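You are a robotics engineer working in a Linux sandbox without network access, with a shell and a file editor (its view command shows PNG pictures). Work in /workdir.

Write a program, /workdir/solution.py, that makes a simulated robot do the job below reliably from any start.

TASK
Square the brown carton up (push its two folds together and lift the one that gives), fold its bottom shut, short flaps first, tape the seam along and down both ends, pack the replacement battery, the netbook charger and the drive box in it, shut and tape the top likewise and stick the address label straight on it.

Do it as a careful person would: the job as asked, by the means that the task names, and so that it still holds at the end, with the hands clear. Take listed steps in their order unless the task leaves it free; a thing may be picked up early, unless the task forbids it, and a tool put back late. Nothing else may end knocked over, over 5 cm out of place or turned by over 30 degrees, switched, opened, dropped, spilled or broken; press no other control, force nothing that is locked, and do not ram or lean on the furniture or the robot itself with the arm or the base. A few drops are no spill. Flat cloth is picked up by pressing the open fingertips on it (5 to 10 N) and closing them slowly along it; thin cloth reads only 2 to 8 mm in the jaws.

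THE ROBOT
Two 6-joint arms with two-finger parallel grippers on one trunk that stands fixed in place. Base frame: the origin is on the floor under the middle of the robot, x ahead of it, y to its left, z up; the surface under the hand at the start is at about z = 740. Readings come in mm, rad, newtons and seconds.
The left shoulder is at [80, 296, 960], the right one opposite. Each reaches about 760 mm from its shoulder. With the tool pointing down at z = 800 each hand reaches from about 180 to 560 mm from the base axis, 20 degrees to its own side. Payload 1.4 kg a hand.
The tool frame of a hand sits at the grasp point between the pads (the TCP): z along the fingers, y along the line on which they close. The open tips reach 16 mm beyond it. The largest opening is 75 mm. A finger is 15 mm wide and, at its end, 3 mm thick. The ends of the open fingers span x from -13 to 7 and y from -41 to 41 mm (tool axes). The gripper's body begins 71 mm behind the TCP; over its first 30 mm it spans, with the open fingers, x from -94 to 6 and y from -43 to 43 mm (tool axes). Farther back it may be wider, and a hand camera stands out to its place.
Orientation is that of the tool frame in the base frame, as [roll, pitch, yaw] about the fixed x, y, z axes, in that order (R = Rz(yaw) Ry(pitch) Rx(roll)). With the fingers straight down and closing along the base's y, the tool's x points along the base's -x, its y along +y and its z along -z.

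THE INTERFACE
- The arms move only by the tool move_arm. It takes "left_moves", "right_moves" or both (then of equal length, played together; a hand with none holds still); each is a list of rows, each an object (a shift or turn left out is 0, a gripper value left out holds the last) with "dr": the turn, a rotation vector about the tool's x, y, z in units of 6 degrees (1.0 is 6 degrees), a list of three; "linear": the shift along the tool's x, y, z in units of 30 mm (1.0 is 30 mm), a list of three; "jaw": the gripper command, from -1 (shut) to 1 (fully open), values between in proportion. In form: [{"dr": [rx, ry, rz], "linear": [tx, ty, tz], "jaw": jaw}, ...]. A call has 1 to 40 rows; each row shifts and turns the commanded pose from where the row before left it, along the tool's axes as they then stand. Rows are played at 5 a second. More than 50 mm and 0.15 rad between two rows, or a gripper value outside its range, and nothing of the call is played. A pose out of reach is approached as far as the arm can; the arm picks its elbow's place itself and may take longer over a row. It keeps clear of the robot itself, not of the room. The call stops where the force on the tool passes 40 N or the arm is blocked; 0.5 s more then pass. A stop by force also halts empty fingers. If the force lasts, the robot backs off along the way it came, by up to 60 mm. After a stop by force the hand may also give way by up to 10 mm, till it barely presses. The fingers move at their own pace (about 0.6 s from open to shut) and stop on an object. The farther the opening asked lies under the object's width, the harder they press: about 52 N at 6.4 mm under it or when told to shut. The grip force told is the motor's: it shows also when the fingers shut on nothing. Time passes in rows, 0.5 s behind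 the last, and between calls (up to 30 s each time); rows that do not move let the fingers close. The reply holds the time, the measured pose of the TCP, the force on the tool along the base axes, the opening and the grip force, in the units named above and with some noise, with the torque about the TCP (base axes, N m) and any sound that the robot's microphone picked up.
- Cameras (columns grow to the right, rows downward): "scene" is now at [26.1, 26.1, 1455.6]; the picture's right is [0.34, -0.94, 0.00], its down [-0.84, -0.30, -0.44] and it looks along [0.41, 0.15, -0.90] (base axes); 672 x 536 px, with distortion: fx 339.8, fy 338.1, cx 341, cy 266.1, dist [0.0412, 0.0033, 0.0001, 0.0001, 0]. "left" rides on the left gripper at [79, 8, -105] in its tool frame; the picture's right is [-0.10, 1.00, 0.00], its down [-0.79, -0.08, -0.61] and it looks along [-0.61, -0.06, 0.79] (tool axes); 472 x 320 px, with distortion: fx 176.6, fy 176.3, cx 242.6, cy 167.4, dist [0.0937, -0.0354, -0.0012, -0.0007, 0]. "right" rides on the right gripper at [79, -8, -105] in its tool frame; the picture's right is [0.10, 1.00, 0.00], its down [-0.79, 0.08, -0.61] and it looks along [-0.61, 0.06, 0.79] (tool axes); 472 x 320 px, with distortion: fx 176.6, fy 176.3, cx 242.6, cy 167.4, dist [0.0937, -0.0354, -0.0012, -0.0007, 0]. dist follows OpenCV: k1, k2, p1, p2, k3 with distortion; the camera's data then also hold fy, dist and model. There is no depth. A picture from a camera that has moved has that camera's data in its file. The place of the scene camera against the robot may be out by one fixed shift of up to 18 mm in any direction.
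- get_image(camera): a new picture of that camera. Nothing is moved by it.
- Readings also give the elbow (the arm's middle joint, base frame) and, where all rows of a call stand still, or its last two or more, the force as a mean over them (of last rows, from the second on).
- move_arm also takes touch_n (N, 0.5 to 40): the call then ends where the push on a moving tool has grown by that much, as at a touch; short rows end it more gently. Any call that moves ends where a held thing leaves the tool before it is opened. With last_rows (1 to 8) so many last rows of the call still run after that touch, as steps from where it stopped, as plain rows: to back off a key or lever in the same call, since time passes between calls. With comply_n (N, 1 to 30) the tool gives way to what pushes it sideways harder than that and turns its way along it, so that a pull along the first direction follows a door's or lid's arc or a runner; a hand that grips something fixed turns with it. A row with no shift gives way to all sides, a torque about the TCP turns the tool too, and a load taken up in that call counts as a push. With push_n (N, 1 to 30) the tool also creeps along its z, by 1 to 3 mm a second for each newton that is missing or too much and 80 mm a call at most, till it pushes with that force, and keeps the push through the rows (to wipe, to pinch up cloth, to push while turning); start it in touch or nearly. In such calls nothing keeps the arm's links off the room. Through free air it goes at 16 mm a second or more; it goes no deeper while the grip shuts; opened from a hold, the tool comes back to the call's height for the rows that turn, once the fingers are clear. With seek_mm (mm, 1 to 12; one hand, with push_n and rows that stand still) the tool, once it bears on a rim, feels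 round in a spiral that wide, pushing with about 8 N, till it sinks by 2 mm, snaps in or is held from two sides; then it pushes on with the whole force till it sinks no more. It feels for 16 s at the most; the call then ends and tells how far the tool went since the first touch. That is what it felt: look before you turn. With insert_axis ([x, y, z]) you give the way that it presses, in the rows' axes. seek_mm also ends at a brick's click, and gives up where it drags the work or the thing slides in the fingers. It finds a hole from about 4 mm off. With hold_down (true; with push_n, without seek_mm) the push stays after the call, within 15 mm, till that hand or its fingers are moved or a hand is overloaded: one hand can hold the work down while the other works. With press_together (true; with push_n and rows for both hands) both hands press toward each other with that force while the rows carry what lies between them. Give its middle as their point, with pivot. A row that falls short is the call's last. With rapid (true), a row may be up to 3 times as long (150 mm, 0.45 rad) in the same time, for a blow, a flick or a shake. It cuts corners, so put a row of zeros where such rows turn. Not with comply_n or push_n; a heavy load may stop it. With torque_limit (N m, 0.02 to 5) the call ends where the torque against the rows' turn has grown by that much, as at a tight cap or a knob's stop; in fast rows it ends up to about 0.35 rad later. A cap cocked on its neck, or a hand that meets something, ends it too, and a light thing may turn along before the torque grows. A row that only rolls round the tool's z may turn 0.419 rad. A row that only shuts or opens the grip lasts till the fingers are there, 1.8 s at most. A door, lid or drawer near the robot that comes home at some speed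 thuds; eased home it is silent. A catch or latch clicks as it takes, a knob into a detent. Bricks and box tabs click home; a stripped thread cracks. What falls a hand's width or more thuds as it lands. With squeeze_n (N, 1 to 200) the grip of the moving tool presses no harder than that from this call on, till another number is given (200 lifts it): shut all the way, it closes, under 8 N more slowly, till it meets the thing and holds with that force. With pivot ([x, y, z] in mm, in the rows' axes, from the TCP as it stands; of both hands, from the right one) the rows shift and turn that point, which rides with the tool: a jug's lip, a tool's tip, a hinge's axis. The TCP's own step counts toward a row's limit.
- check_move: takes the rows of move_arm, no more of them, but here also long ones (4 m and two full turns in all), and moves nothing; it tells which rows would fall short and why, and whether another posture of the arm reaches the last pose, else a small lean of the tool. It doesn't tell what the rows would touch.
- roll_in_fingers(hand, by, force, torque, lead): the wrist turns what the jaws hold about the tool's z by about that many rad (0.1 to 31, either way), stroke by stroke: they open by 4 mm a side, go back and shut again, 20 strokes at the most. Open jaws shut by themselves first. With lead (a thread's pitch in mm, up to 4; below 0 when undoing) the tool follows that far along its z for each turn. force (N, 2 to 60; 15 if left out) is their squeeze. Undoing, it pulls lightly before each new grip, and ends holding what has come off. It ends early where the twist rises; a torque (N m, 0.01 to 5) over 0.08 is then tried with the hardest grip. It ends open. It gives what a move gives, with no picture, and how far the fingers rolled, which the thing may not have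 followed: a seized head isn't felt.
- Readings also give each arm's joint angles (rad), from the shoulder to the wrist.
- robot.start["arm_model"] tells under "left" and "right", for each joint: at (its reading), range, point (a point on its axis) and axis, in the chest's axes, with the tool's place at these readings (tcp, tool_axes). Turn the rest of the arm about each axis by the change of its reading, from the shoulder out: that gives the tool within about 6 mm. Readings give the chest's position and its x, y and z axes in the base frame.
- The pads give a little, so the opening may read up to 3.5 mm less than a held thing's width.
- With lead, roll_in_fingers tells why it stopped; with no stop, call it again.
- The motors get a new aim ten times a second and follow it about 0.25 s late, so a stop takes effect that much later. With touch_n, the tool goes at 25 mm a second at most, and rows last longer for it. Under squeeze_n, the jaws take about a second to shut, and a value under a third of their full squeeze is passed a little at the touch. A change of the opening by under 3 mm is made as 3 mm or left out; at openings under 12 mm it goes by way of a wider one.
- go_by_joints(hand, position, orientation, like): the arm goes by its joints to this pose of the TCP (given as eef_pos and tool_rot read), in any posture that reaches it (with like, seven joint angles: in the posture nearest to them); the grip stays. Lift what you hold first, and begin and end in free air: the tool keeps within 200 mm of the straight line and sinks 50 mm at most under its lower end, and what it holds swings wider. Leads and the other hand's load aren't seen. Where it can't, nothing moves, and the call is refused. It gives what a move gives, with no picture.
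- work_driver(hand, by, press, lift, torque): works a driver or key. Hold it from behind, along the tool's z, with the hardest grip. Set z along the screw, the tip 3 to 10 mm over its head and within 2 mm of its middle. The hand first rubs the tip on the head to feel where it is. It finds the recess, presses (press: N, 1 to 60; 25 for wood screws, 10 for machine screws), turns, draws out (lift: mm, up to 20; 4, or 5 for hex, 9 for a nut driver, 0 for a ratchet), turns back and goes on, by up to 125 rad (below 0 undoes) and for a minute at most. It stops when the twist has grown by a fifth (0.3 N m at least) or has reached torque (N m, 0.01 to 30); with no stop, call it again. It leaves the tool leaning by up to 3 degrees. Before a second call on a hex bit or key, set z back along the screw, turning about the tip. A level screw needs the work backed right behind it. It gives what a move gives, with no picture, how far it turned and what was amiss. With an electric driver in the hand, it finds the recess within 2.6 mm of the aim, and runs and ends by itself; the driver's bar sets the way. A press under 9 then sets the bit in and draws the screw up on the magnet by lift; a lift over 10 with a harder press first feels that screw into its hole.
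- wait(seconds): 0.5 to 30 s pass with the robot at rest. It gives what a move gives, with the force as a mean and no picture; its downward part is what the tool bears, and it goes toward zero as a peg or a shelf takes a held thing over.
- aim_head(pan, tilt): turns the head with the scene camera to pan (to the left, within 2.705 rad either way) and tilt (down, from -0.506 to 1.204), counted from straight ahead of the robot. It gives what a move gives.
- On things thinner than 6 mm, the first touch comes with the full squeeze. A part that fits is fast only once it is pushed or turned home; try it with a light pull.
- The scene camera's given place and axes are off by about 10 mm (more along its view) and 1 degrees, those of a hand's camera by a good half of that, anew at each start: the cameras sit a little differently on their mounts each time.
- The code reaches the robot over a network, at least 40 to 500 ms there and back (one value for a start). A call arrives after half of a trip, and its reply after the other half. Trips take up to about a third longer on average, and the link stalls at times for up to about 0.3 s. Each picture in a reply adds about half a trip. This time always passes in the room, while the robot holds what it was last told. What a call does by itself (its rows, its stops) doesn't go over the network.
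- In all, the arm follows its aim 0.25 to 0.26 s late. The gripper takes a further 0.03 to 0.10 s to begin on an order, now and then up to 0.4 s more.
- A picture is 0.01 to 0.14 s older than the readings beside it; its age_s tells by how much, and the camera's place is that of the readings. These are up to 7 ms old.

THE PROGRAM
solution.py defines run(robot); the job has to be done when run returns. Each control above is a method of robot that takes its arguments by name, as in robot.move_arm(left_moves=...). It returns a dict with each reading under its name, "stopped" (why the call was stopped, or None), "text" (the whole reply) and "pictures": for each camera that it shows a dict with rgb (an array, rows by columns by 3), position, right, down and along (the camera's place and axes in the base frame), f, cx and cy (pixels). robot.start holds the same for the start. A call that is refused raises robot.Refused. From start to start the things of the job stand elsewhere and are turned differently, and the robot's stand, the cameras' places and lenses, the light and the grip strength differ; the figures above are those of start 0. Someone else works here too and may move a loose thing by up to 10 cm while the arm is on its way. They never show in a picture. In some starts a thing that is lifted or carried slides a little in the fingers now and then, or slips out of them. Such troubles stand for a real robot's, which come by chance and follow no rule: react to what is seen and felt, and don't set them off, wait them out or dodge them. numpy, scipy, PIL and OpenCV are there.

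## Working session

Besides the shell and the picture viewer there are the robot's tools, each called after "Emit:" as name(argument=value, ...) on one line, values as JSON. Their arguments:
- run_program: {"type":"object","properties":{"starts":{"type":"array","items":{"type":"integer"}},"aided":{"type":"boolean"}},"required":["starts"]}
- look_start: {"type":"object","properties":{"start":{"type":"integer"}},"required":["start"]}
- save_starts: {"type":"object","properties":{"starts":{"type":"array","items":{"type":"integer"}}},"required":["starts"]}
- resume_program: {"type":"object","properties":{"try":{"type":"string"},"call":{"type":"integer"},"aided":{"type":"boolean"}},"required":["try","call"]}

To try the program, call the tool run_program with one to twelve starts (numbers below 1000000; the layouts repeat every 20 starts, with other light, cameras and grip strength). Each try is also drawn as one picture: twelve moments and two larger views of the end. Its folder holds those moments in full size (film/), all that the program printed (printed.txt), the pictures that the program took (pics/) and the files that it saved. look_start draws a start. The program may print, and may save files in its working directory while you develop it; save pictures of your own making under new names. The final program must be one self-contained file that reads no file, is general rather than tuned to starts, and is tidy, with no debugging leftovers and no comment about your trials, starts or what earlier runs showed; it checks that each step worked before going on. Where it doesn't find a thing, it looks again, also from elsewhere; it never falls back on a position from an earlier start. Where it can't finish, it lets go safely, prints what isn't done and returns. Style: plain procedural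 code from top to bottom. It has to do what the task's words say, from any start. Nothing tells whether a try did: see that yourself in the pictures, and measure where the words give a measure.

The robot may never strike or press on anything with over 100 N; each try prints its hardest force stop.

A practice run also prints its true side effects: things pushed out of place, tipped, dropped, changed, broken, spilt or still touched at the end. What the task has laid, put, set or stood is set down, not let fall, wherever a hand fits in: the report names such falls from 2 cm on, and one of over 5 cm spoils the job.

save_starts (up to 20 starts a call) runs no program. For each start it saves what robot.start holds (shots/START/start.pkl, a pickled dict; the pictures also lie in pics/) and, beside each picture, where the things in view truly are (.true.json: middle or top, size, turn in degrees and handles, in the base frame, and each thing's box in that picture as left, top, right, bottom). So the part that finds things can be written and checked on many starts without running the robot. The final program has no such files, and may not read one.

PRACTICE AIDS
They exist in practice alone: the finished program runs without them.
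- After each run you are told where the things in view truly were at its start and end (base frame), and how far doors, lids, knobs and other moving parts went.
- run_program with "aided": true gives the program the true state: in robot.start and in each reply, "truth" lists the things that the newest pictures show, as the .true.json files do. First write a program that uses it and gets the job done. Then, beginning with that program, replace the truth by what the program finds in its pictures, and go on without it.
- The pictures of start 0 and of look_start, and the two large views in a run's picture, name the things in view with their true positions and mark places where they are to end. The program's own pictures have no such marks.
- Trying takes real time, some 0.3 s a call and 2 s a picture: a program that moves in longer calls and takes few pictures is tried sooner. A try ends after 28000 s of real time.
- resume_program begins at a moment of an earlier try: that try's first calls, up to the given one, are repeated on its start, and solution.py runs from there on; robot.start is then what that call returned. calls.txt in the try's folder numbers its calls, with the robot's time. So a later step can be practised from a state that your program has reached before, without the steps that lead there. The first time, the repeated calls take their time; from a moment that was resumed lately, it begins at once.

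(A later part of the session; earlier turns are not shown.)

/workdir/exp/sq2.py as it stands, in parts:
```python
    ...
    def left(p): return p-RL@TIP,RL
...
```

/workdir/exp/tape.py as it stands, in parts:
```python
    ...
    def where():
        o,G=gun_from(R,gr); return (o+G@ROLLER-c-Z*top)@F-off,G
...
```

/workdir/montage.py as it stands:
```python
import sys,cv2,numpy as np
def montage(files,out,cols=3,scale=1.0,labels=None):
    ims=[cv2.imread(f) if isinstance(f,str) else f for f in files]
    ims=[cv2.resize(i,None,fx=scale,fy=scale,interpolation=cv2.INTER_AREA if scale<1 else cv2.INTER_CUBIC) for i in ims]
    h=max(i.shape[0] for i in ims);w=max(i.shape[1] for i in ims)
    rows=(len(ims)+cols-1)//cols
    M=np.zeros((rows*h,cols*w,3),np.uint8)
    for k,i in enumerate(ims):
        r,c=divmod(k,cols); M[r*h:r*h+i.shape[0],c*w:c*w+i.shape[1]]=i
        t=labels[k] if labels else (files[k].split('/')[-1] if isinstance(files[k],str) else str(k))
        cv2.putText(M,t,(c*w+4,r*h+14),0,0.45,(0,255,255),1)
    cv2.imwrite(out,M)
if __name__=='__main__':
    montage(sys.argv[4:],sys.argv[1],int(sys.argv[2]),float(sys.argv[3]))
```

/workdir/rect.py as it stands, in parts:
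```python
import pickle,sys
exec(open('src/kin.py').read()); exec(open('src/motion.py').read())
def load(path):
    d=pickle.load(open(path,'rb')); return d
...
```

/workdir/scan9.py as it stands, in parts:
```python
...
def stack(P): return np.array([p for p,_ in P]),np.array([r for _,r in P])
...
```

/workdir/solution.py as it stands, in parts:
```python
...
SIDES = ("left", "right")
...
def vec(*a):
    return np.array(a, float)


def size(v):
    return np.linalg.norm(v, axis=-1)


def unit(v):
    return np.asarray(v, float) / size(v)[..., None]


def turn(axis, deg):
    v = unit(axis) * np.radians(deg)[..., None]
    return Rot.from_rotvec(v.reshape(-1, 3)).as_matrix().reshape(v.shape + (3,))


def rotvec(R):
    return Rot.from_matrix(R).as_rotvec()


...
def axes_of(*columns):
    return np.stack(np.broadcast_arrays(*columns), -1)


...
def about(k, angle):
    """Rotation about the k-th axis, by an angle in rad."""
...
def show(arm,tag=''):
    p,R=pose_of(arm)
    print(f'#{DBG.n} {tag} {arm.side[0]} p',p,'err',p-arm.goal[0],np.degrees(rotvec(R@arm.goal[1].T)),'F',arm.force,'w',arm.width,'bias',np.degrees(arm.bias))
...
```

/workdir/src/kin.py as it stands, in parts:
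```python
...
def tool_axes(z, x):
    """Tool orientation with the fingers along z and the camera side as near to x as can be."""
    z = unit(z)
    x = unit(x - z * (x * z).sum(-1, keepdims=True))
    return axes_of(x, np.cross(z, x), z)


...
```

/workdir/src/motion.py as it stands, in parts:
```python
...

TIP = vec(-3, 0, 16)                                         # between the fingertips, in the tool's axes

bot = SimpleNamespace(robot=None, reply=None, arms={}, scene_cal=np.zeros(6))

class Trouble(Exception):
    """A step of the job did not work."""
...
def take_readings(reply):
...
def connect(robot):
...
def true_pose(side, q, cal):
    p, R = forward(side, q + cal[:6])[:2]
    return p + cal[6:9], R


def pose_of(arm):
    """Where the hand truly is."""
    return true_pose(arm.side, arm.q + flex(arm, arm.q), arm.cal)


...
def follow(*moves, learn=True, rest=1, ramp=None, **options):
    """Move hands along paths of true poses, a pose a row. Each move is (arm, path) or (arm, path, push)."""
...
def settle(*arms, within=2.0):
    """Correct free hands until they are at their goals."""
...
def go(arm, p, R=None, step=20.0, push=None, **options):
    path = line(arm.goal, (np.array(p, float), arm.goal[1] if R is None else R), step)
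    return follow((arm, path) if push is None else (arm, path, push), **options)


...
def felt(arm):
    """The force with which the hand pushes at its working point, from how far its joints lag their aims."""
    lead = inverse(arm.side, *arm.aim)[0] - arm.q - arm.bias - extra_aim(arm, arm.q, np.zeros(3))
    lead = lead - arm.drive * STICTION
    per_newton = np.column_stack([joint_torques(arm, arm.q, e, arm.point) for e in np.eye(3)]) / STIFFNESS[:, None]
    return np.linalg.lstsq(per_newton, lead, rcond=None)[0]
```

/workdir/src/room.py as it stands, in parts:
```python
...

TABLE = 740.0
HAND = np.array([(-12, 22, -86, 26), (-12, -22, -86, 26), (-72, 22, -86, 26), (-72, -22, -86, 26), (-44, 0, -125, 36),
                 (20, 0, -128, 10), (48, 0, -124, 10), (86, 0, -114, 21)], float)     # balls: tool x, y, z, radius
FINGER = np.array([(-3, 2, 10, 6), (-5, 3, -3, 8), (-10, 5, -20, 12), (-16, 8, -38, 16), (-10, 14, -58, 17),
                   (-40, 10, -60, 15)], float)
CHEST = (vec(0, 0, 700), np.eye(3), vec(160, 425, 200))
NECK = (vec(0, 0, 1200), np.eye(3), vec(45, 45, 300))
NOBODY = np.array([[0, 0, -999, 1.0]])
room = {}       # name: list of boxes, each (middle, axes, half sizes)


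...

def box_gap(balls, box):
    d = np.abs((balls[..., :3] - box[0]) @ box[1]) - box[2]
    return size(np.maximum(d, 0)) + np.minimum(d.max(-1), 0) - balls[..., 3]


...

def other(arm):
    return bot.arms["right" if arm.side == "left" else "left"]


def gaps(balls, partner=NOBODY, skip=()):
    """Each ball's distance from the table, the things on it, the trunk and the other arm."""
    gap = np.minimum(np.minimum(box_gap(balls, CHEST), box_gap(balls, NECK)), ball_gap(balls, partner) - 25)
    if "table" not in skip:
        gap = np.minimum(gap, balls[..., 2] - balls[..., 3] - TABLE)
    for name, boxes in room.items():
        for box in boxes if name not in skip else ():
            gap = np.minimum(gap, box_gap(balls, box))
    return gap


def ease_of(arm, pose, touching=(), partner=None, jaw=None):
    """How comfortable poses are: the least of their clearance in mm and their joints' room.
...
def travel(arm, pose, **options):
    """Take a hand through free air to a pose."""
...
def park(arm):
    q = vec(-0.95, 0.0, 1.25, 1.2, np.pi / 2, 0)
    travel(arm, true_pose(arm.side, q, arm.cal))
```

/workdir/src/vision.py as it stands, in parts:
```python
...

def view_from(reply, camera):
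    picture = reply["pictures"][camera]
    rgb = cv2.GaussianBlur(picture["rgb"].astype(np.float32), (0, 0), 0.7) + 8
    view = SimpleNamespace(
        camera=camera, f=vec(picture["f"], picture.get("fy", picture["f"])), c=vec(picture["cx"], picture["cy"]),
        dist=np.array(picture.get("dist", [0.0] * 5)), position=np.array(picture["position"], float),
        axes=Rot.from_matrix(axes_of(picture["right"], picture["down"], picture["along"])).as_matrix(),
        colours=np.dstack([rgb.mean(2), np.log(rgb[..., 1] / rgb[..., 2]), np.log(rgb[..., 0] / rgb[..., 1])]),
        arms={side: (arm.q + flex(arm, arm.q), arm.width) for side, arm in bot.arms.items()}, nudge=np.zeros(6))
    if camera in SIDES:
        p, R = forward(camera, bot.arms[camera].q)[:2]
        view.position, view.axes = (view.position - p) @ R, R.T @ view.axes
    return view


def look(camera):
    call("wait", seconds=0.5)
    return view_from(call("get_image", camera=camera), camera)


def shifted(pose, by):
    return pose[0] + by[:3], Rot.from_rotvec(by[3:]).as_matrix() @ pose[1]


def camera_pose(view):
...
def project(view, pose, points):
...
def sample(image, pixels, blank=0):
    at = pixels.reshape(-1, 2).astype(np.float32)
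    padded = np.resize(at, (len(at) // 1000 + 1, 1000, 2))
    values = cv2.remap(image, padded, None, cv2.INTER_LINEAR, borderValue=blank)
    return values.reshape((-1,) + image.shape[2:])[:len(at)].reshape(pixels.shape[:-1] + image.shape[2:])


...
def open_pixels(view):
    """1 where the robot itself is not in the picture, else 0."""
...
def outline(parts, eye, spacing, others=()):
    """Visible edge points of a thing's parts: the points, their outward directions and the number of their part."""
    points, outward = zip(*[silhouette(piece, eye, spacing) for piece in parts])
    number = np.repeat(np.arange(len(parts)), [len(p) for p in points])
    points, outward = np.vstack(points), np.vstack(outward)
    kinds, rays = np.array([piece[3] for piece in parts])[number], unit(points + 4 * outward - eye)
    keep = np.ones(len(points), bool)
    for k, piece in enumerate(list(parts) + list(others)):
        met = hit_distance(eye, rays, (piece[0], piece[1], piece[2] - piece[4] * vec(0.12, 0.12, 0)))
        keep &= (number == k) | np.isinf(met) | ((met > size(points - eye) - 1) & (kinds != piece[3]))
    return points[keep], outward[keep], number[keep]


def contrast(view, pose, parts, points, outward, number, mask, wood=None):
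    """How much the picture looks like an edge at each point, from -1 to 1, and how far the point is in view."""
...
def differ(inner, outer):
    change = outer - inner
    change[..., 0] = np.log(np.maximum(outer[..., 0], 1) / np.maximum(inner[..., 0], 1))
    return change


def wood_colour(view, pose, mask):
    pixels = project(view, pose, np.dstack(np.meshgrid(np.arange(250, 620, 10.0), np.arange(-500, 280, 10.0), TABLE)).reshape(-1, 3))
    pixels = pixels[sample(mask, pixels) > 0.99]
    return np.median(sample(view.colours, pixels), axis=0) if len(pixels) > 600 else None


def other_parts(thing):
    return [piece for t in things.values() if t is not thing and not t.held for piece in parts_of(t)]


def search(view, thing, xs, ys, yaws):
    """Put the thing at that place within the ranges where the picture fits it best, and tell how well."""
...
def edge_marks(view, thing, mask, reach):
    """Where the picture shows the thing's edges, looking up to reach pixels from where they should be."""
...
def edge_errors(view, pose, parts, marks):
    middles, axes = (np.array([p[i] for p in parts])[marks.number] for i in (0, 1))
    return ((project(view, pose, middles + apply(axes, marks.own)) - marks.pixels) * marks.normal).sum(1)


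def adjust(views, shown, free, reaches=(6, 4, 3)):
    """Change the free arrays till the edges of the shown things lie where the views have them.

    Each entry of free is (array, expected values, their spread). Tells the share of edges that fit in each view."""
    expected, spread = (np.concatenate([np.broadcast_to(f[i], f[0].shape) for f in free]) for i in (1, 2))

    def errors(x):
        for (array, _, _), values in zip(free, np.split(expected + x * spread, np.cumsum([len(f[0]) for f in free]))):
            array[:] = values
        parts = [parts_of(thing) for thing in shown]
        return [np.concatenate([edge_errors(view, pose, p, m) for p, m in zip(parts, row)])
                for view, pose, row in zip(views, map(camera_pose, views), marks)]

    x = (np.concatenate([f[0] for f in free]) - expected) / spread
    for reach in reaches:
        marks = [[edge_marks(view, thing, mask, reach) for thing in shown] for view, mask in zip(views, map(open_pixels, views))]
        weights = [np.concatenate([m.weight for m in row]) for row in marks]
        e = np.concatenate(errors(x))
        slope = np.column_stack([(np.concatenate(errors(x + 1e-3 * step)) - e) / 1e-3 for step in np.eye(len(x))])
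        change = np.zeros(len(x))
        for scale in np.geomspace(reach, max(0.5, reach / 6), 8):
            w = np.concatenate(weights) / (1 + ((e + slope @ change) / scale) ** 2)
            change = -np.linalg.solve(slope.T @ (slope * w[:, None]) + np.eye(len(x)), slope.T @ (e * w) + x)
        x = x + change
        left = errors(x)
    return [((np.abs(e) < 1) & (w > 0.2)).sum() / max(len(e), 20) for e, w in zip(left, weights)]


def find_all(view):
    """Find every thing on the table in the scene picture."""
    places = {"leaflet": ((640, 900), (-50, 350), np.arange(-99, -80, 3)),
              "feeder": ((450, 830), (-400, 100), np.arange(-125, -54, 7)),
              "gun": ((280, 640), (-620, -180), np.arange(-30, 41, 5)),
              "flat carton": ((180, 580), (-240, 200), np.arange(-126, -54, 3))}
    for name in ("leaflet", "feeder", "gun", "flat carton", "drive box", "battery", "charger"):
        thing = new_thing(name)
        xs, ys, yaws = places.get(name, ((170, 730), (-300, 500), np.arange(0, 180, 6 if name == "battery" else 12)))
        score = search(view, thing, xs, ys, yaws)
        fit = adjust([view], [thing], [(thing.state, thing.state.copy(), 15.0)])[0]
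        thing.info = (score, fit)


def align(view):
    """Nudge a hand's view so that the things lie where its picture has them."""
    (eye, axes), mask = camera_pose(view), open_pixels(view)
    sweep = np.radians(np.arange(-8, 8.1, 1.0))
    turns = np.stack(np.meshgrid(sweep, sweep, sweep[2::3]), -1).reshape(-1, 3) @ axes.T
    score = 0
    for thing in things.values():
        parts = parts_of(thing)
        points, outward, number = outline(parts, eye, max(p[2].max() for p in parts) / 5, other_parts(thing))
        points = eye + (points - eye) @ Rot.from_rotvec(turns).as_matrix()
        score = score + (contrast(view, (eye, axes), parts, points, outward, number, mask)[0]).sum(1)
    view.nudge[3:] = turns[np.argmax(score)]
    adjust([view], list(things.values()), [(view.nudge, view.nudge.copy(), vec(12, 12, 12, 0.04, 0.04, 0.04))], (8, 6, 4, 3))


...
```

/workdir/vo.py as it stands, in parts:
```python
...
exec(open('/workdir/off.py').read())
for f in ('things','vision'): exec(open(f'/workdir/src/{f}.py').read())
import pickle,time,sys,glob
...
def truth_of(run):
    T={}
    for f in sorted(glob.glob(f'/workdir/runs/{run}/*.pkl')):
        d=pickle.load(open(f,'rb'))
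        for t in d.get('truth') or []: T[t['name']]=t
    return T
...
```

View /workdir/tmp/m.png

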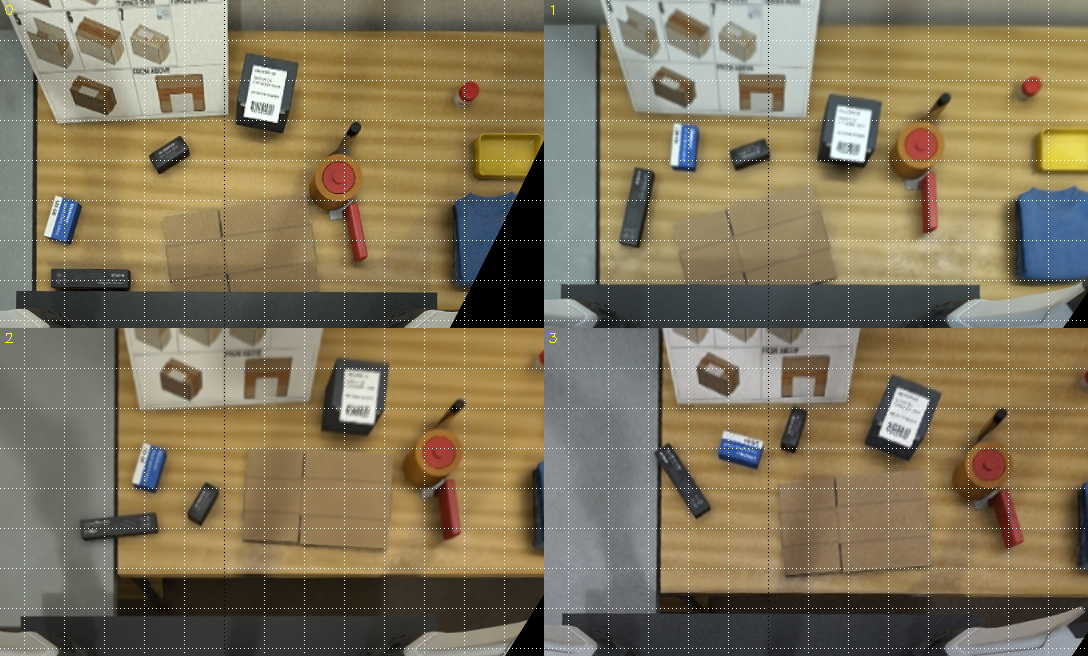

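```bash
cd /workdir; cp -r src src_old2
cat > src/things.py <<'E'

# ---------------------------------------------------------------- the things of the job
# A thing has a state (x, y, turn in degrees, then any angles of its own) and a model: a list of parts, or a
# function of those angles that gives one. A part is a box with rounded upright edges and a kind of look.

TABLE = 740.0
DARK, WHITE, CARD, RED, BLUE, PAPER, ROLL, UNSEEN = range(8)
HALF = vec(113, 73, 45.5)       # half the squared carton: along the seam, across it, along its walls
FLAP = 70.0
ITEMS = ("battery", "charger", "drive box")
things = {}


def part(middle, half, kind, bevel=0.5, axes=np.eye(3)):
    return np.array(middle, float), axes, np.array(half, float), kind, bevel


MODELS = {
    "battery": [part((0, 0, 9), (93.5, 22.6, 8.4), DARK, 2)],
    "charger": [part((0, 0, 14), (45.5, 19.5, 12.6), DARK, 4)],
    "drive box": [part((0, 0, 11), (50, 28, 11), BLUE)],
    "feeder": [part((0, 0, 37), (60, 59, 36.2), DARK, 3), part((0, -25.2, 75), (38.4, 57.5, 0.2), WHITE)],
    "gun": [part((35.4, 9, 29.4), (53.4, 53.4, 24.4), ROLL, 53.4), part((35.2, 9.1, 54.4), (37.3, 37.3, 0.5), RED, 37.3),
            part((-89.2, -18, 29.9), (64.6, 10.1, 14.3), RED, 5), part((141, -50.3, 28), (11.7, 11.7, 27.5), DARK, 11.7),
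            part((110, -33, 28), (28, 22, 27), UNSEEN, 15), part((-15, -5, 3), (30, 30, 3), UNSEEN, 10)],
    "leaflet": [part((0, -28, 133), (210, 149, 1), PAPER, 0.5, turn(X, 63))],
    "carton": [part((140.8, 0, 6.3), (109.8, 116.2, 5.8), CARD), part((-39.6, 0, 3.7), (70.7, 114.6, 3.5), CARD),
               part((30, 79.5, 12), (2.9, 33, 0.1), DARK), part((30, -80, 12), (2.9, 33, 0.1), DARK)],
}


def lying(angles):
    """The opened carton on its front wall, with its end walls at an angle to the table."""
    lean = turn(-Y, angles[0])
    up, reach = 143 * lean[:, 0], HALF[2] + FLAP
    return [part(Z * 1.5, (111.5, reach, 1.5), CARD), part(up + Z * 1.5, (111.5, reach, 1.5), CARD)] + [
        part(up / 2 + vec(x, 0, 1.5), (71.5, reach - 3, 1.5), CARD, axes=lean) for x in (-111.5, 111.5)]


def new_thing(name, *state, model=None):
    things[name] = SimpleNamespace(name=name, state=vec(*state), model=model or MODELS[name])
    return things[name]


def frame_of(state):
    """The place on the table and the axes that a state stands for."""
    return vec(state[0], state[1], TABLE), about(2, np.radians(state[2]))


def parts_of(thing, state=None):
    state = thing.state if state is None else state
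    origin, axes = frame_of(state)
    model = thing.model(state[3:]) if callable(thing.model) else thing.model
    return [(origin + axes @ middle, axes @ own, *rest) for middle, own, *rest in model]


def balls_of(parts, spacing=28):
    """Points all over the surface of some parts, as balls without a radius."""
    balls = []
    for middle, axes, half, _, bevel in parts:
        grid = np.stack(np.meshgrid(*[np.linspace(-1, 1, int(2 * h / spacing) + 2) for h in half]), -1).reshape(-1, 3)
        grid = grid[np.abs(grid).max(1) == 1] * half
        core = np.clip(grid[:, :2], bevel - half[:2], half[:2] - bevel)
        grid[:, :2] = core + (grid[:, :2] - core) * (bevel / np.maximum(size(grid[:, :2] - core), bevel))[:, None]
        balls.append(np.c_[middle + grid @ axes.T, np.zeros(len(grid))])
    return np.vstack(balls)
E
python3 - <<'E'
import re
s=open('src/room.py').read()
s=s.replace('''TABLE = 740.0
HAND''','HAND')
s=s.replace('''FINGER = np.array([(-3, 2, 10, 6), (-5, 3, -3, 8),''','''FINGER = np.array([(0, 2, 10, 6), (-4, 3, -3, 8),''')
s=s.replace('''CHEST = (vec(0, 0, 700), np.eye(3), vec(160, 425, 200))
NECK = (vec(0, 0, 1200), np.eye(3), vec(45, 45, 300))''','''CHEST = part((0, 0, 700), (160, 425, 200), UNSEEN)
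NECK = part((0, 0, 1200), (45, 45, 300), UNSEEN, 30)''')
s=s.replace('''room = {}       # name: list of boxes, each (middle, axes, half sizes)
''','')
s=s.replace('''    d = np.abs((balls[..., :3] - box[0]) @ box[1]) - box[2]
    return size(np.maximum(d, 0)) + np.minimum(d.max(-1), 0) - balls[..., 3]''','''    """Each ball's distance from a part."""
    x, y, z = np.moveaxis(np.abs((balls[..., :3] - box[0]) @ box[1]) - box[2], -1, 0)
    return corner_gap(corner_gap(x + box[4], y + box[4]) - box[4], z) - balls[..., 3]''')
s=s.replace('''def box_gap(balls, box):''','''def corner_gap(a, b):
    return np.where((a > 0) & (b > 0), np.sqrt(a * a + b * b), np.maximum(a, b))


def box_gap(balls, box):''')
s=s.replace('''    for name, boxes in room.items():
        for box in boxes if name not in skip else ():
            gap = np.minimum(gap, box_gap(balls, box))
    return gap''','''    for thing in things.values():
        if thing.name not in skip:
            gap = np.minimum(gap, thing_gap(balls, thing))
    return gap''')
s=s.replace('''def other(arm):''','''def thing_gap(balls, thing, state=None):
    return np.min([box_gap(balls, piece) for piece in parts_of(thing, state)], axis=0)


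def other(arm):''')
open('src/room.py','w').write(s)
s=open('src/motion.py').read()
s=s.replace("TIP = vec(-3, 0, 16) ","TIP = vec(0, 0, 16)  ")
s=s.replace("scene_cal=np.zeros(6))","scene_cal=np.zeros(6), table=None)")
open('src/motion.py','w').write(s)
s=open('src/vision.py').read()
s=s.replace('''def view_from(''','''# How brightness, green / blue and red / green change from a part of each kind to what lies round it.
CONTRAST = np.array([(1.2, 0.6, 0.6), (-1.3, 0, 0), (0.8, 11, -18), (0.2, 0.6, -2), (0, 1.8, -0.5), (-2.5, 1.5, 0), (0, -1, -4.5)])


def view_from(''')
s=s.replace("    keep = np.ones(len(points), bool)\n","    keep = kinds != UNSEEN\n")
s=s.replace("if t is not thing and not t.held for","if t is not thing for")
s=s.replace("def adjust(views, shown, free, reaches=(6, 4, 3)):","def adjust(views, shown, free, reaches=(6, 4, 3), more=list):")
s=s.replace('''    Each entry of free is (array, expected values, their spread). Tells the share of edges that fit in each view."""''','''    Each entry of free is (array, expected values, their spread); more gives further errors to make small.
    Tells the share of edges that fit in each view."""''')
s=s.replace('''                for view, pose, row in zip(views, map(camera_pose, views), marks)]''','''                for view, pose, row in zip(views, map(camera_pose, views), marks)] + [np.ravel(more())]''')
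s=s.replace('''        weights = [np.concatenate([m.weight for m in row]) for row in marks]''','''        weights = [np.concatenate([m.weight for m in row]) for row in marks] + [np.full(np.size(more()), 30.0)]''')
s=s.replace("for e, w in zip(left, weights)]","for e, w in zip(left[:-1], weights)]")
s=s[:s.index("def find_all(")].rstrip()+"\n"
open('src/vision.py','w').write(s)
E
cat > src/survey.py <<'E'

# ---------------------------------------------------------------- getting to know the table and the arms

# Where each thing may lie at the start: the ranges of x and y, and the turns to try.
PLACES = {"leaflet": ((640, 950), (-80, 380), range(-102, -77, 3)),
          "feeder": ((450, 830), (-420, 120), range(-132, -47, 7)),
          "gun": ((280, 660), (-640, -160), range(-35, 46, 5)),
          "carton": ((180, 580), (-240, 200), range(-126, -53, 3)),
          "drive box": ((170, 730), (-300, 520), range(0, 180, 12)),
          "battery": ((170, 730), (-300, 520), range(0, 180, 6)),
          "charger": ((170, 730), (-300, 520), range(0, 180, 12))}
MOUNT = {side: (vec(79, 8 * s, -105), axes_of(vec(-0.10 * s, 1, 0), vec(-0.79, -0.08 * s, -0.61), vec(-0.61, -0.06 * s, 0.79)))
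         for side, s in zip(SIDES, (1, -1))}
APEXES = np.array([(5.5, 39.5, 16), (5.5, -39.5, 16)])       # the open fingertips as a hand's camera sees them
ARM_SPREAD = np.r_[np.radians([1, 1, 1.2, 3, 1.5, 1.5]), 8, 8, 6, 6, 6, 6, np.radians([0.7, 0.7, 0.7])]
SCENE_SPREAD = np.r_[13, 13, 13, np.radians([1, 1, 1])]
NUDGE_SPREAD = np.r_[0.7, 0.7, 0.7, np.radians([0.12, 0.12, 0.12])]


def find_all():
    """Find every thing in the scene picture, turning the head for those that don't show."""
    found = []
    for pan, tilt in ((0, 1.0), (0.35, 0.9), (-0.35, 0.9), (0, 0.75)):
        call("aim_head", pan=pan, tilt=tilt)
        view = look("scene")
        for name in [name for name in PLACES if name not in found]:
            thing = new_thing(name, 0, 0, 0)
            if search(view, thing, *PLACES[name]) > 0.42:
                adjust([view], [thing], [(thing.state, thing.state.copy(), 15.0)])
                found.append(name)
            else:
                del things[name]
        if len(found) == len(PLACES):
            if pan or tilt != 1.0:
                call("aim_head", pan=0, tilt=1.0)
                view = look("scene")
            return view
    raise Trouble("not found: " + ", ".join(name for name in PLACES if name not in found))


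def in_sight(arm, pose, targets):
    """Which targets the hand's camera sees from each pose, past the fingers, and how far away they are."""
    (p, R), (position, axes) = pose, MOUNT[arm.side]
    d = (targets - (p + R @ position)[..., None, :]) @ (R @ axes)
    u, v = np.abs(d[..., 0]) / np.maximum(d[..., 2], 1), d[..., 1] / np.maximum(d[..., 2], 1)
    return (u < 1.05) & (v > -0.75) & ((v < -0.05) | ((u > 0.35 + v * 1.1) & (v < 0.6))), size(d)


def survey_poses(arm, targets, count):
    """Poses that differ much in their joint angles and that all show many of the targets."""
    q = np.random.default_rng(1).uniform([-0.3, -0.1, 0.6, -0.3, 0.6, -1.8], [1.3, 1.1, 2.1, 1.4, 2.55, 1.8], (12000, 6))
    p, R = true_pose(arm.side, q, arm.cal)
    seen, far = in_sight(arm, (p, R), targets)
    worth = (seen * np.minimum(1, 330 / far)).sum(1) * (ease_of(arm, (p, R)) > 40) * (p[:, 2] > 850)
    best = np.argsort(-worth)[:250]
    chosen = [best[0]]
    while len(chosen) < count:
        apart = size((q[best, None] - q[chosen]) * vec(2, 2, 2, 1.5, 1.5, 0.7)).min(1)
        chosen.append(best[np.argmax(apart * worth[best])])
    order = [chosen.pop(0)]
    while chosen:
        order.append(chosen.pop(int(np.argmin(size(q[chosen] - q[order[-1]])))))
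    return list(zip(p[order], R[order]))


def align(view):
    """Nudge a hand's view so that the things lie where its picture has them."""
    (eye, axes), mask = camera_pose(view), open_pixels(view)
    sweep = np.radians(np.arange(-8, 8.1, 1.0))
    turns = np.stack(np.meshgrid(sweep, sweep, sweep[2::3]), -1).reshape(-1, 3) @ axes.T
    score = 0
    for thing in things.values():
        parts = parts_of(thing)
        points, outward, number = outline(parts, eye, max(p[2].max() for p in parts) / 5, other_parts(thing))
        points = eye + (points - eye) @ Rot.from_rotvec(turns).as_matrix()
        score = score + (contrast(view, (eye, axes), parts, points, outward, number, mask)[0]).sum(1)
    view.nudge[3:] = turns[np.argmax(score)]
    adjust([view], list(things.values()), [(view.nudge, view.nudge.copy(), vec(12, 12, 12, 0.04, 0.04, 0.04))], (8, 6, 4, 3))


def apex_pixels(view):
    return project(view, shifted((view.position, view.axes), bot.arms[view.camera].cal[9:]), APEXES)


def seen_apexes(views):
    """Where several pictures of one hand's camera show its open fingertips."""
    bright = np.percentile([view.colours[..., 0] for view in views], 85, axis=0).astype(np.float32)
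    found = []
    for at in apex_pixels(views[0]):
        grid = at + np.dstack(np.meshgrid(*[np.arange(-10, 10.1, 0.25)] * 2))
        patch = sample(bright, grid)
        labels = cv2.connectedComponents((patch < (patch.min() + np.median(patch[:40])) / 2).astype(np.uint8))[1]
        finger = grid[labels == labels[-1, patch[-1].argmin()]]
        found.append(finger[finger[:, 1] < finger[:, 1].min() + 3].mean(0))
    return np.array(found)


def calibrate(scene, series):
    """Work out the true places of the cameras, the hands and the things together, from a series of views by each hand."""
    views, shown = [scene] + sum(series, []), list(things.values())
    for view in views[1:]:
        align(view)
    free = [(bot.scene_cal, 0, SCENE_SPREAD)] + [(arm.cal, 0, ARM_SPREAD) for arm in bot.arms.values()]
    free += [(thing.state, thing.state.copy(), 30.0) for thing in shown] + [(view.nudge, 0, NUDGE_SPREAD) for view in views[1:]]
    adjust(views, shown, free, (4, 5, 4))
    apexes = np.array([seen_apexes(one) for one in series])
    return adjust(views, shown, free, (4, 3), lambda: apexes - [apex_pixels(one[0]) for one in series])


def map_table(view):
    """The outline of the table, as far as the picture shows its wood."""
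    pose, mask = camera_pose(view), open_pixels(view)
    grid = np.dstack(np.meshgrid(np.arange(150, 850, 5.0), np.arange(-750, 600, 5.0), TABLE))
    pixels = project(view, pose, grid)
    change = differ(sample(view.colours, pixels, 1), wood_colour(view, pose, mask))
    wood = (np.abs(change) < vec(0.6, 0.25, 0.12)).all(-1) & (sample(mask, pixels) > 0.99)
    wood = cv2.morphologyEx(wood.astype(np.uint8), cv2.MORPH_OPEN, np.ones((5, 5)))
    corners = np.vstack([grid[wood > 0]] + [balls_of(parts_of(things["carton"]))[:, :3]])
    return cv2.convexHull(corners[:, :2].astype(np.float32))[:, 0].astype(float)


def on_table(points):
    """How far inside the table's outline points lie."""
    way = unit(np.roll(bot.table, -1, axis=0) - bot.table)
    inward = way[:, ::-1] * vec(-1, 1)
    return (points[..., :2] @ inward.T - (bot.table * inward).sum(1)).min(-1)


def survey():
    new_thing("all", 0, 0, 0, model=[part((450, 0, 0), (400, 700, 85), UNSEEN), part((800, 150, 133), (190, 300, 133), UNSEEN)])
    for arm in bot.arms.values():
        park(arm)
    del things["all"]
    scene, series = find_all(), []
    targets = [parts_of(things[name])[0][0] for name in ITEMS + ("feeder", "gun")] * 2
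    origin, axes = frame_of(things["carton"].state)
    targets += [origin + axes @ vec(x, y, 5) for x in (-110, 250) for y in (-110, 110)]
    for arm in bot.arms.values():
        series.append([])
        for pose in survey_poses(arm, np.array(targets), 9):
            travel(arm, pose)
            series[-1].append(look(arm.side))
        park(arm)
    if np.median(calibrate(scene, series)) < 0.4:
        raise Trouble("the cameras' pictures don't agree")
    for arm in bot.arms.values():
        arm.goal, arm.bias = pose_of(arm), np.zeros(6)
    bot.table = map_table(scene)
E
cat > src/debug.py <<'E'

import pickle,os,copy,time
np.set_printoptions(precision=1,suppress=True,linewidth=170)
DBG=SimpleNamespace(T={},n=0,heard=[])
NAMES={'battery':'replacement battery','charger':'netbook charger','drive box':'drive box','feeder':'label feeder','gun':'red tape gun','leaflet':'carton leaflet','carton':'brown carton'}
_call=call
def call(name,**args):
    r=_call(name,**args); DBG.n+=1
    for t in r.get('truth') or []: DBG.T[t['name']]=t
    for k in r:
        if k not in bot.robot.start and 'allow a turn' not in k and 'mean' not in k and k not in('taken','stops so far') and 'stopped in' not in k: print(f'  [{DBG.n}] {k}: {str(r[k])[:160]}')
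    if r.get('stopped'): print(f'  [{DBG.n}] STOP',r['stopped'][:200])
    return r
def world(): return dict(arms={h:dict(vars(a)) for h,a in bot.arms.items()},T=DBG.T,n=DBG.n,bot={k:v for k,v in vars(bot).items() if k not in('robot','reply','arms')},
    things={n:{**vars(t),'model':t.model.__name__ if callable(t.model) else None} for n,t in things.items()})
def set_world(d):
    for h,a in bot.arms.items(): vars(a).update(d['arms'][h])
    vars(bot).update(d['bot']); DBG.T=d['T']; DBG.n=d['n']; things.clear()
    for n,t in d['things'].items(): things[n]=SimpleNamespace(**{**t,'model':globals()[t['model']] if t['model'] else MODELS.get(n)})
def keep(r,cam,tag):
    p=r['pictures'][cam]; cv2.imwrite(tag+'.png',p['rgb'][:,:,::-1]); pickle.dump(dict(p=p,truth=r.get('truth'),**world()),open(tag+'.pkl','wb'))
def snap(cam,tag): keep(call('get_image',camera=cam),cam,tag)
_view_from=view_from
def view_from(reply,camera):
    if bot.robot and 'stopped' in reply: keep(reply,camera,'v%03d_%s'%(DBG.n,camera))
    return _view_from(reply,camera)
def checkpoint(name,**extra):
    pickle.dump(dict(extra=extra,**world()),open(f'ck_{name}.pkl','wb')); print(f'== checkpoint {name} call {DBG.n}')
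def restore(robot,path):
    L,R=connect(robot); d=pickle.load(open('/workdir/runs/'+path+'.pkl','rb')); set_world(d); take_readings(robot.start)
    return L,R,d['extra']
def angles(): return ' '.join('%s:%d'%(''.join(w[0] for w in n.split()[2:]),t['now']) for n,t in sorted(DBG.T.items()) if 'now' in t and abs(t['now'])>2.5 and not n.endswith(('back wall','right wall')))
def cpose():
    T=DBG.T; f=np.array(T['brown carton']['centre']); b=T['brown carton back wall']; n=-unit(b['axis']); v=f-np.array(b['centre']); v=unit(v-n*(v@n))
    return (f+np.array(b['centre']))/2, np.column_stack([np.cross(v,n),v,n])
def cshow(tag='',fresh=False):
    if fresh: call('get_image',camera='scene')
    if 'brown carton' not in DBG.T: return print(f'#{DBG.n} {tag}')
    c,C=cpose(); t=DBG.T['brown carton']; print(f'#{DBG.n} {tag} c',c.round(),'front',t['centre'][:2],t['yaw'],'n',(C[:,2]*100).round(),angles())
def tshow(name,tag=''):
    t=DBG.T.get(NAMES[name],{}); print(f'#{DBG.n} {tag} {name} true',t.get('centre'),t.get('yaw'),t.get('tilt'),'mine',things[name].state if name in things else None)
def brief(arm,tag=''):
    p,R=pose_of(arm)
    print(f'   {tag} {arm.side[0]} p',p,'err',p-arm.goal[0],np.degrees(rotvec(R@arm.goal[1].T)),'felt',felt(arm),'w',arm.width)
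def errs():
    print('  ',*['%s%s'%(n[:3],vec(*(t.state[:2]-DBG.T[NAMES[n]]['centre'][:2]),(t.state[2]-DBG.T[NAMES[n]]['yaw']+90)%180-90).round()) for n,t in things.items() if NAMES.get(n) in DBG.T])
E
cat > parts.txt <<'E'
kin motion things room vision survey
E
cat > mk.sh <<'E'
#!/bin/bash
(for f in $(cat parts.txt); do cat src/$f.py; done; cat src/debug.py "$@") > solution.py
E
cat > off.py <<'E'
for f in open('/workdir/parts.txt').read().split()+['debug']: exec(open(f'/workdir/src/{f}.py').read())
import sys,glob
from montage import montage
bot.arms={s:SimpleNamespace(side=s,bias=np.zeros(6),drive=np.zeros(6),cal=np.zeros(15),load=None,holds=(),push=np.zeros(3),point=TIP,jaw=40.,width=40.,q=vec(-0.95,0,1.25,1.2,np.pi/2,0)) for s in SIDES}
L,R=bot.arms['left'],bot.arms['right']
def load_view(path,camera=None,whole=True):
    d=pickle.load(open(path,'rb')); camera=camera or path[:-4].split('_')[-1]
    if whole and 'things' in d: set_world(d)
    else:
        for h,a in bot.arms.items(): vars(a).update({k:v for k,v in d['arms'][h].items() if k!='cal'})
    v=view_from({'pictures':{camera:d['p']}},camera); v.rgb=d['p']['rgb']; v.truth=d.get('truth'); return v
def drawn(view,k=2,shown=None,crop=True):
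    im=cv2.resize(view.rgb[:,:,::-1],None,fx=k,fy=k,interpolation=cv2.INTER_CUBIC); mask=open_pixels(view); pose=camera_pose(view); U=[]
    cs=cv2.findContours((cv2.resize(mask,None,fx=k,fy=k)>.99).astype('u1'),cv2.RETR_LIST,cv2.CHAIN_APPROX_SIMPLE)[0]; cv2.drawContours(im,cs,-1,(255,0,255),1)
    for t in shown or things.values():
        m=edge_marks(view,t,mask,3); e=edge_errors(view,pose,parts_of(t),m)
        for u,e_,w in zip(m.pixels+m.normal*e[:,None],e,m.weight):
            u=(u+.5)*k-.5; U.append(u); cv2.circle(im,tuple((u*16).astype(int)),14,(0,255,0) if abs(e_)<1 and w>.2 else (0,0,255),-1,cv2.LINE_AA,4)
    if crop and U: lo=np.maximum(np.min(U,0)-25,0).astype(int); hi=(np.max(U,0)+25).astype(int); im=im[lo[1]:hi[1],lo[0]:hi[0]]
    return im
def truth_of(run):
    T={}
    for f in sorted(glob.glob(f'/workdir/runs/{run}/*.pkl')):
        for t in pickle.load(open(f,'rb')).get('truth') or []: T[t['name']]=t
    return T
E
cat > t3.py <<'E'
exec(open('off.py').read()); ims=[]
for s in map(int,sys.argv[1:]):
    things.clear(); bot.scene_cal[:]=0
    for a in (L,R): a.cal=np.zeros(15)
    v=load_view(f'runs/044_start{s}/scene0.pkl','scene'); H=[[load_view(f'runs/044_start{s}/{h}{i}.pkl',h) for i in range(9)] for h in SIDES]
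    call=lambda *a,**k:0; look=lambda c:v; find_all(); f=calibrate(v,H); DBG.T=truth_of(f'044_start{s}')
    print(s,'%.2f %.2f'%(np.median(f),min(f)),*[(seen_apexes(V)-apex_pixels(V[0])).ravel() for V in H],'nudge',np.array([size(h.nudge[:3]) for h in sum(H,[])]).max().round(1)); errs()
    bot.table=map_table(v); im=v.rgb[:,:,::-1].copy(); P=np.vstack([np.linspace(a,b,9) for a,b in zip(bot.table,np.roll(bot.table,-1,0))]); print('   table',on_table(vec(400,0)).round())
    cv2.polylines(im,[project(v,camera_pose(v),np.c_[P,np.full(len(P),740)]).round().astype(np.int32)],1,(0,255,0),1); cv2.imwrite(f'tmp/tab{s}.png',im[80:450])
E
export OMP_NUM_THREADS=1 OPENBLAS_NUM_THREADS=1; (python3 t3.py 0 1 2 4 5 6 > tmp/a.txt 2>&1 &  python3 t3.py 9 11 12 13 17 > tmp/b.txt 2>&1; wait); cat tmp/a.txt tmp/b.txt; python3 montage.py tmp/m.png 3 0.6 tmp/tab{0,1,2,5,6,9,11,12,17}.png
```

```text
0 0.77 0.60 [ 0.1 -0.1 -0.2  0.1] [ 0.2 -0.3 -0.1 -0.1] nudge 1.4
   lea[-3. -6. -0.] fee[ 1. -8.  0.] gun[-8. -7.  0.] car[-7. -4. -0.] dri[-7.  1. -1.] bat[-8. -1. -1.] cha[-8. -5. -0.]
   table 256.0
1 0.77 0.69 [-0.1 -0.  -0.  -0.1] [ 0.1  0.1 -0.2  0.2] nudge 2.0
   lea[10. -1. -0.] fee[10. -3. -1.] gun[ 9. -4.  0.] car[ 6. -3.  0.] dri[ 8. -2. -0.] bat[ 7. -2. -0.] cha[ 7. -2. -0.]
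   table 148.0
2 0.82 0.61 [-0.1  0.1  0.  -0.1] [-0.1  0.1  0.1 -0.1] nudge 2.3
   lea[ 2. -6. -0.] fee[-4. -5. -1.] gun[-4. -5. -0.] car[-2. -2. -0.] dri[ 1. -1. -1.] bat[-0.  2. -0.] cha[-2.  1. -2.]
   table 205.0
4 0.80 0.60 [ 0.2 -0.1  0.2  0.4] [ 0.1  0.1 -0.  -0.1] nudge 2.0
   lea[ 8.  3. -0.] fee[ 5.  2. -0.] gun[7. 1. 1.] car[7. 3. 0.] dri[6. 3. 0.] bat[5. 5. 0.] cha[ 5.  3. -0.]
   table 269.0
5 0.77 0.64 [ 0.3 -0.1 -0.2  0.1] [ 0.1  0.1 -0.3 -0.1] nudge 2.8
   lea[ 5. -5. -0.] fee[-1. -5.  0.] gun[-1. -6.  1.] car[-1. -4. -0.] dri[ 2. -2.  0.] bat[ 2. -2. -0.] cha[-1. -2.  0.]
   table 206.0
6 0.80 0.56 [ 0.  -0.   0.1  0.1] [ 0.5 -0.1 -0.2 -0.1] nudge 1.6
   lea[ 4. -3.  0.] fee[ 0. -4. -0.] gun[ 0. -5.  0.] car[-0. -3.  1.] dri[ 0. -2.  0.] bat[-1. -1.  0.] cha[ 0. -2. -0.]
   table 163.0
9 0.82 0.55 [ 0.  -0.1  0.   0.1] [ 0.4 -0.1 -0.2 -0.1] nudge 2.3
   lea[ 5. -2.  1.] fee[ 2. -4. -0.] gun[ 2. -3.  0.] car[2. 1. 0.] dri[ 3. -1. -0.] bat[ 2.  1. -0.] cha[1. 1. 0.]
   table 245.0
11 0.80 0.55 [ 0.  -0.1  0.1  0.1] [-0.1  0.1  0.   0.1] nudge 1.9
   lea[ 1. -2.  0.] fee[-4. -5. -0.] gun[-1. -6.  0.] car[-3. -5.  1.] dri[-3. -2. -1.] bat[-5. -1. -0.] cha[-4. -3. -0.]
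   table 120.0
12 0.81 0.56 [-0.6  0.4 -0.1 -0.4] [-0.1 -0.1  0.1 -0.3] nudge 2.3
   lea[3. 1. 0.] fee[-0.  1.  1.] gun[ 2. -2.  0.] car[ 2. -0.  1.] dri[1. 2. 1.] bat[-2.  4. -0.] cha[-2.  2. -0.]
   table 252.0
13 0.82 0.52 [ 0.1  0.1 -0.4 -0.1] [-0.2  0.1 -0.1 -0.1] nudge 1.9
   lea[ 9. -5.  0.] fee[ 6. -5. -0.] gun[ 6. -5.  0.] car[ 6. -2. -0.] dri[ 6. -1. -0.] bat[ 4.  0. -1.] cha[ 5. -3.  0.]
   table 268.0
17 0.80 0.61 [ 0.  -0.1  0.   0.2] [ 0.2  0.1 -0.1 -0.1] nudge 2.1
   lea[10.  2.  0.] fee[ 6.  1. -0.] gun[ 6.  1. -0.] car[7. 2. 0.] dri[7. 5. 0.] bat[ 5.  5. -1.] cha[6. 2. 0.]
   table 193.0
```

View /workdir/tmp/m.png

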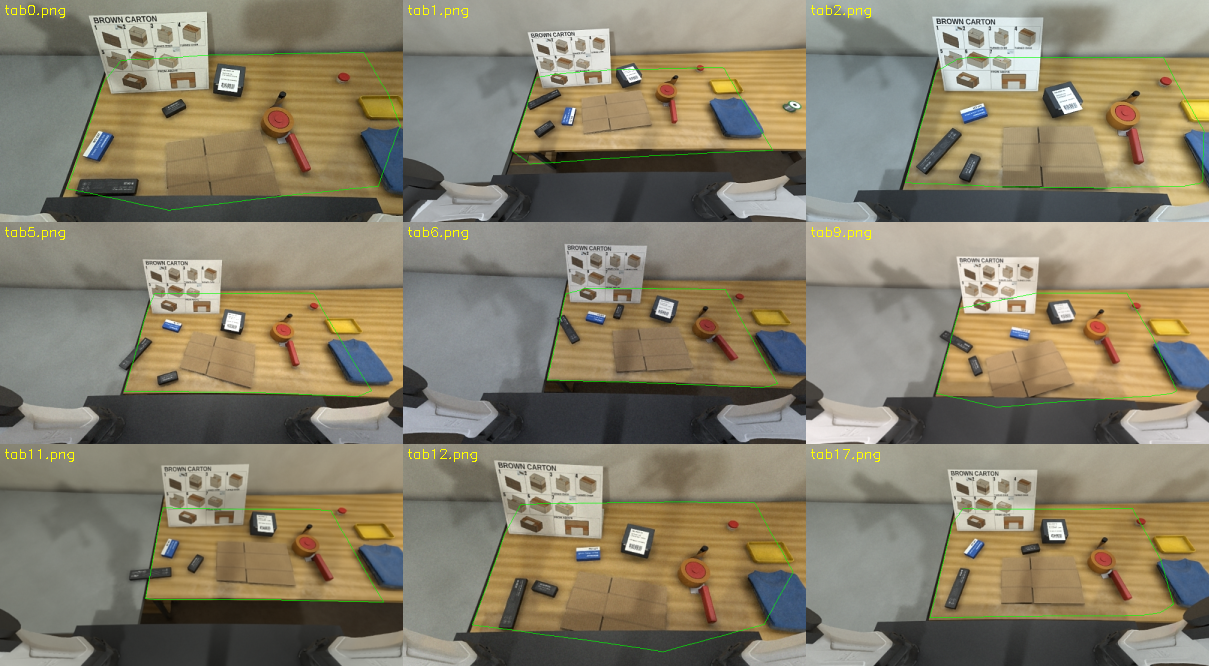

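```bash
cd /workdir; python3 - <<'E'
s=open('src/survey.py').read()
a=s.index("def map_table"); b=s.index("def survey():")
s=s[:a]+'''def table_edges(view):
    """The x of the table's near edge and the y of its left edge, as far as the picture shows its wood."""
    pose, mask = camera_pose(view), open_pixels(view)
    xs, ys = np.arange(150, 620, 5.0), np.arange(600, -500, -5.0)
    pixels = project(view, pose, np.dstack(np.meshgrid(xs, ys, TABLE)).reshape(len(ys), len(xs), 3))
    change = differ(sample(view.colours, pixels, 1), wood_colour(view, pose, mask))
    wood = (np.abs(change) < vec(0.6, 0.25, 0.12)).all(-1) & (sample(mask, pixels) > 0.99)
    wood = cv2.morphologyEx(wood.astype(np.uint8), cv2.MORPH_OPEN, np.ones((5, 5)))
    return np.percentile(xs[wood.argmax(1)[wood.any(1)]], 35), np.percentile(ys[wood.argmax(0)[wood.any(0)]], 65)


def on_table(points):
    """How far from the table's edges points lie."""
    return np.minimum(points[..., 0] - bot.table[0], bot.table[1] - points[..., 1])


'''+s[b:].replace("map_table","table_edges")
s=s.replace("np.dstack(np.meshgrid(xs, ys, TABLE)).reshape(len(ys), len(xs), 3)","np.dstack(np.meshgrid(xs, ys, TABLE))")
open('src/survey.py','w').write(s)
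E
cat > exp/f1.py <<'E'
def run(robot):
    L,R=connect(robot)
    for t in robot.start.get('truth') or []: DBG.T[t['name']]=t
    survey(); errs(); print(bot.table); checkpoint('a')
E
./mk.sh exp/f1.py
```

```text
(no output)
```

Emit:
run_program(starts=[33], aided=true)

```text
start 33: the program ran to its end; ended at 158 s after 61 calls; force stops 0; side effects: none; picture: runs/045_start33/film.png
truly, at the start (base frame, mm): brown carton middle [249.0, 105.0, 742.0], turned -74.0 degrees; replacement battery middle [371.0, 323.0, 749.0], turned 168.0 degrees; brown carton inside top [211.0, 94.0, 813.0], turned -74.0 degrees; netbook charger middle [498.0, 48.0, 754.0], turned 109.0 degrees; drive box middle [516.0, 206.0, 751.0], turned 175.0 degrees; address label middle [506.0, -178.0, 815.0], turned -98.0 degrees; brown carton back wall middle [287.0, -30.0, 751.0], turned to 178.0 degrees (shut 90.0, open 0.0); brown carton back bottom flap middle [209.0, -52.0, 751.0], turned to 0.0 degrees (shut 90.0, open 0.0); brown carton back top flap middle [366.0, -8.0, 751.0], turned to 0.0 degrees (shut 90.0, open 0.0); brown carton left top flap middle [313.0, 165.0, 748.0], turned to 0.0 degrees (shut 90.0, open 0.0); brown carton front bottom flap middle [171.0, 83.0, 742.0], turned to 0.0 degrees (shut 90.0, open 0.0); brown carton left wall middle [238.0, 143.0, 748.0], turned to 2.0 degrees (shut 90.0, open 0.0); brown carton front top flap middle [328.0, 127.0, 742.0], turned to 0.0 degrees (shut 90.0, open 0.0); brown carton left bottom flap middle [164.0, 122.0, 748.0], turned to 0.0 degrees (shut 90.0, open 0.0); label feeder middle [531.0, -182.0, 777.0], turned -98.0 degrees; red tape gun middle [460.0, -357.0, 769.0], turned 2.0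 degrees
truly, at the end (base frame, mm): replacement battery middle [371.0, 323.0, 749.0], turned 168.0 degrees; brown carton inside top [211.0, 94.0, 813.0], turned -74.0 degrees; netbook charger middle [498.0, 48.0, 754.0], turned 109.0 degrees; drive box middle [516.0, 206.0, 751.0], turned 175.0 degrees; address label middle [506.0, -178.0, 815.0], turned -98.0 degrees; folded blue t-shirt middle [313.0, -680.0, 771.0], turned -89.0 degrees; folded grey t-shirt middle [305.0, -688.0, 750.0], turned -91.0 degrees
truly, parts that move: brown carton back wall turns from 90 (shut) to 0 (open) degrees: 178 at the start, 178 to 178 on the way, 178 at the end; brown carton back bottom flap turns from 90 (shut) to 0 (open) degrees: 0 at the start, 0 to 0 on the way, 0 at the end; brown carton back top flap turns from 90 (shut) to 0 (open) degrees: 0 at the start, 0 to 0 on the way, 0 at the end; brown carton left top flap turns from 90 (shut) to 0 (open) degrees: 0 at the start, 0 to 0 on the way, 0 at the end; brown carton front bottom flap turns from 90 (shut) to 0 (open) degrees: 0 at the start, 0 to 0 on the way, 0 at the end; brown carton left wall turns from 90 (shut) to 0 (open) degrees: 2 at the start, 2 to 2 on the way, 2 at the end; brown carton front top flap turns from 90 (shut) to 0 (open) degrees: 0 at the start, 0 to 0 on the way, 0 at the end; brown carton left bottom flap turns from 90 (shut) to 0 (open) degrees: 0 at the start, 0 to 0 on the way, 0 at the end
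   lea[5. 5. 1.] fee[4. 2. 0.] gun[5. 1. 1.] car[ 3.  5. -0.] dri[ 3.  8. -0.] bat[0. 8. 0.] cha[2. 5. 0.]
(np.float64(210.0), np.float64(425.0))
== checkpoint a call 61
```

```bash
cd /workdir; cat > exp/f2.py <<'E'
def see(name):
    v=look('scene'); t=things[name]; sc=search(v,t,t.state[0]+vec(-80,80),t.state[1]+vec(-80,80),t.state[2]+np.arange(-24,25,4)); f=adjust([v],[t],[(t.state,t.state.copy(),15.)]); tshow(name,'%.2f %.2f'%(sc,f[0]))
def press_drag(a,p,T,d,deg,f,jaw):
    a.jaw=jaw; travel(a,(p+Z*30-T@TIP,T)); settle(a); go(a,p-T@TIP,step=5,learn=False); follow((a,[a.goal]*3,-Z*f),learn=False); brief(a,'pressed')
    T1=turn(Z,deg)@T
    for u in (.5,1):
        Tu=turn(Z,deg*u)@T; go(a,p+d*u-Tu@TIP,Tu,step=4,learn=False,push=-Z*f+unit(d)*f*.4); brief(a,'dragged')
    go(a,a.goal[0]+Z*40,push=0*Z,step=8,learn=False); park(a)
def run(robot):
    L,R,_=restore(robot,'045_start33/ck_a')
    o,C=frame_of(things['carton'].state); u,w=C[:,0],C[:,1]
    press_drag(R,o+u*70+w*25+Z*9,tool_axes(-Z,-w),X*30+Y*20,0,6,75); see('carton')
    o,C=frame_of(things['drive box'].state)
    press_drag(L,o+Z*22,tool_axes(-Z+X*.3,-X),-X*40,0,5,0); see('drive box')
    o,C=frame_of(things['charger'].state)
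    press_drag(L,o+Z*28,tool_axes(-Z+X*.3,-X),Y*40,0,5,0); see('charger')
E
./mk.sh exp/f2.py
```

```text
(no output)
```

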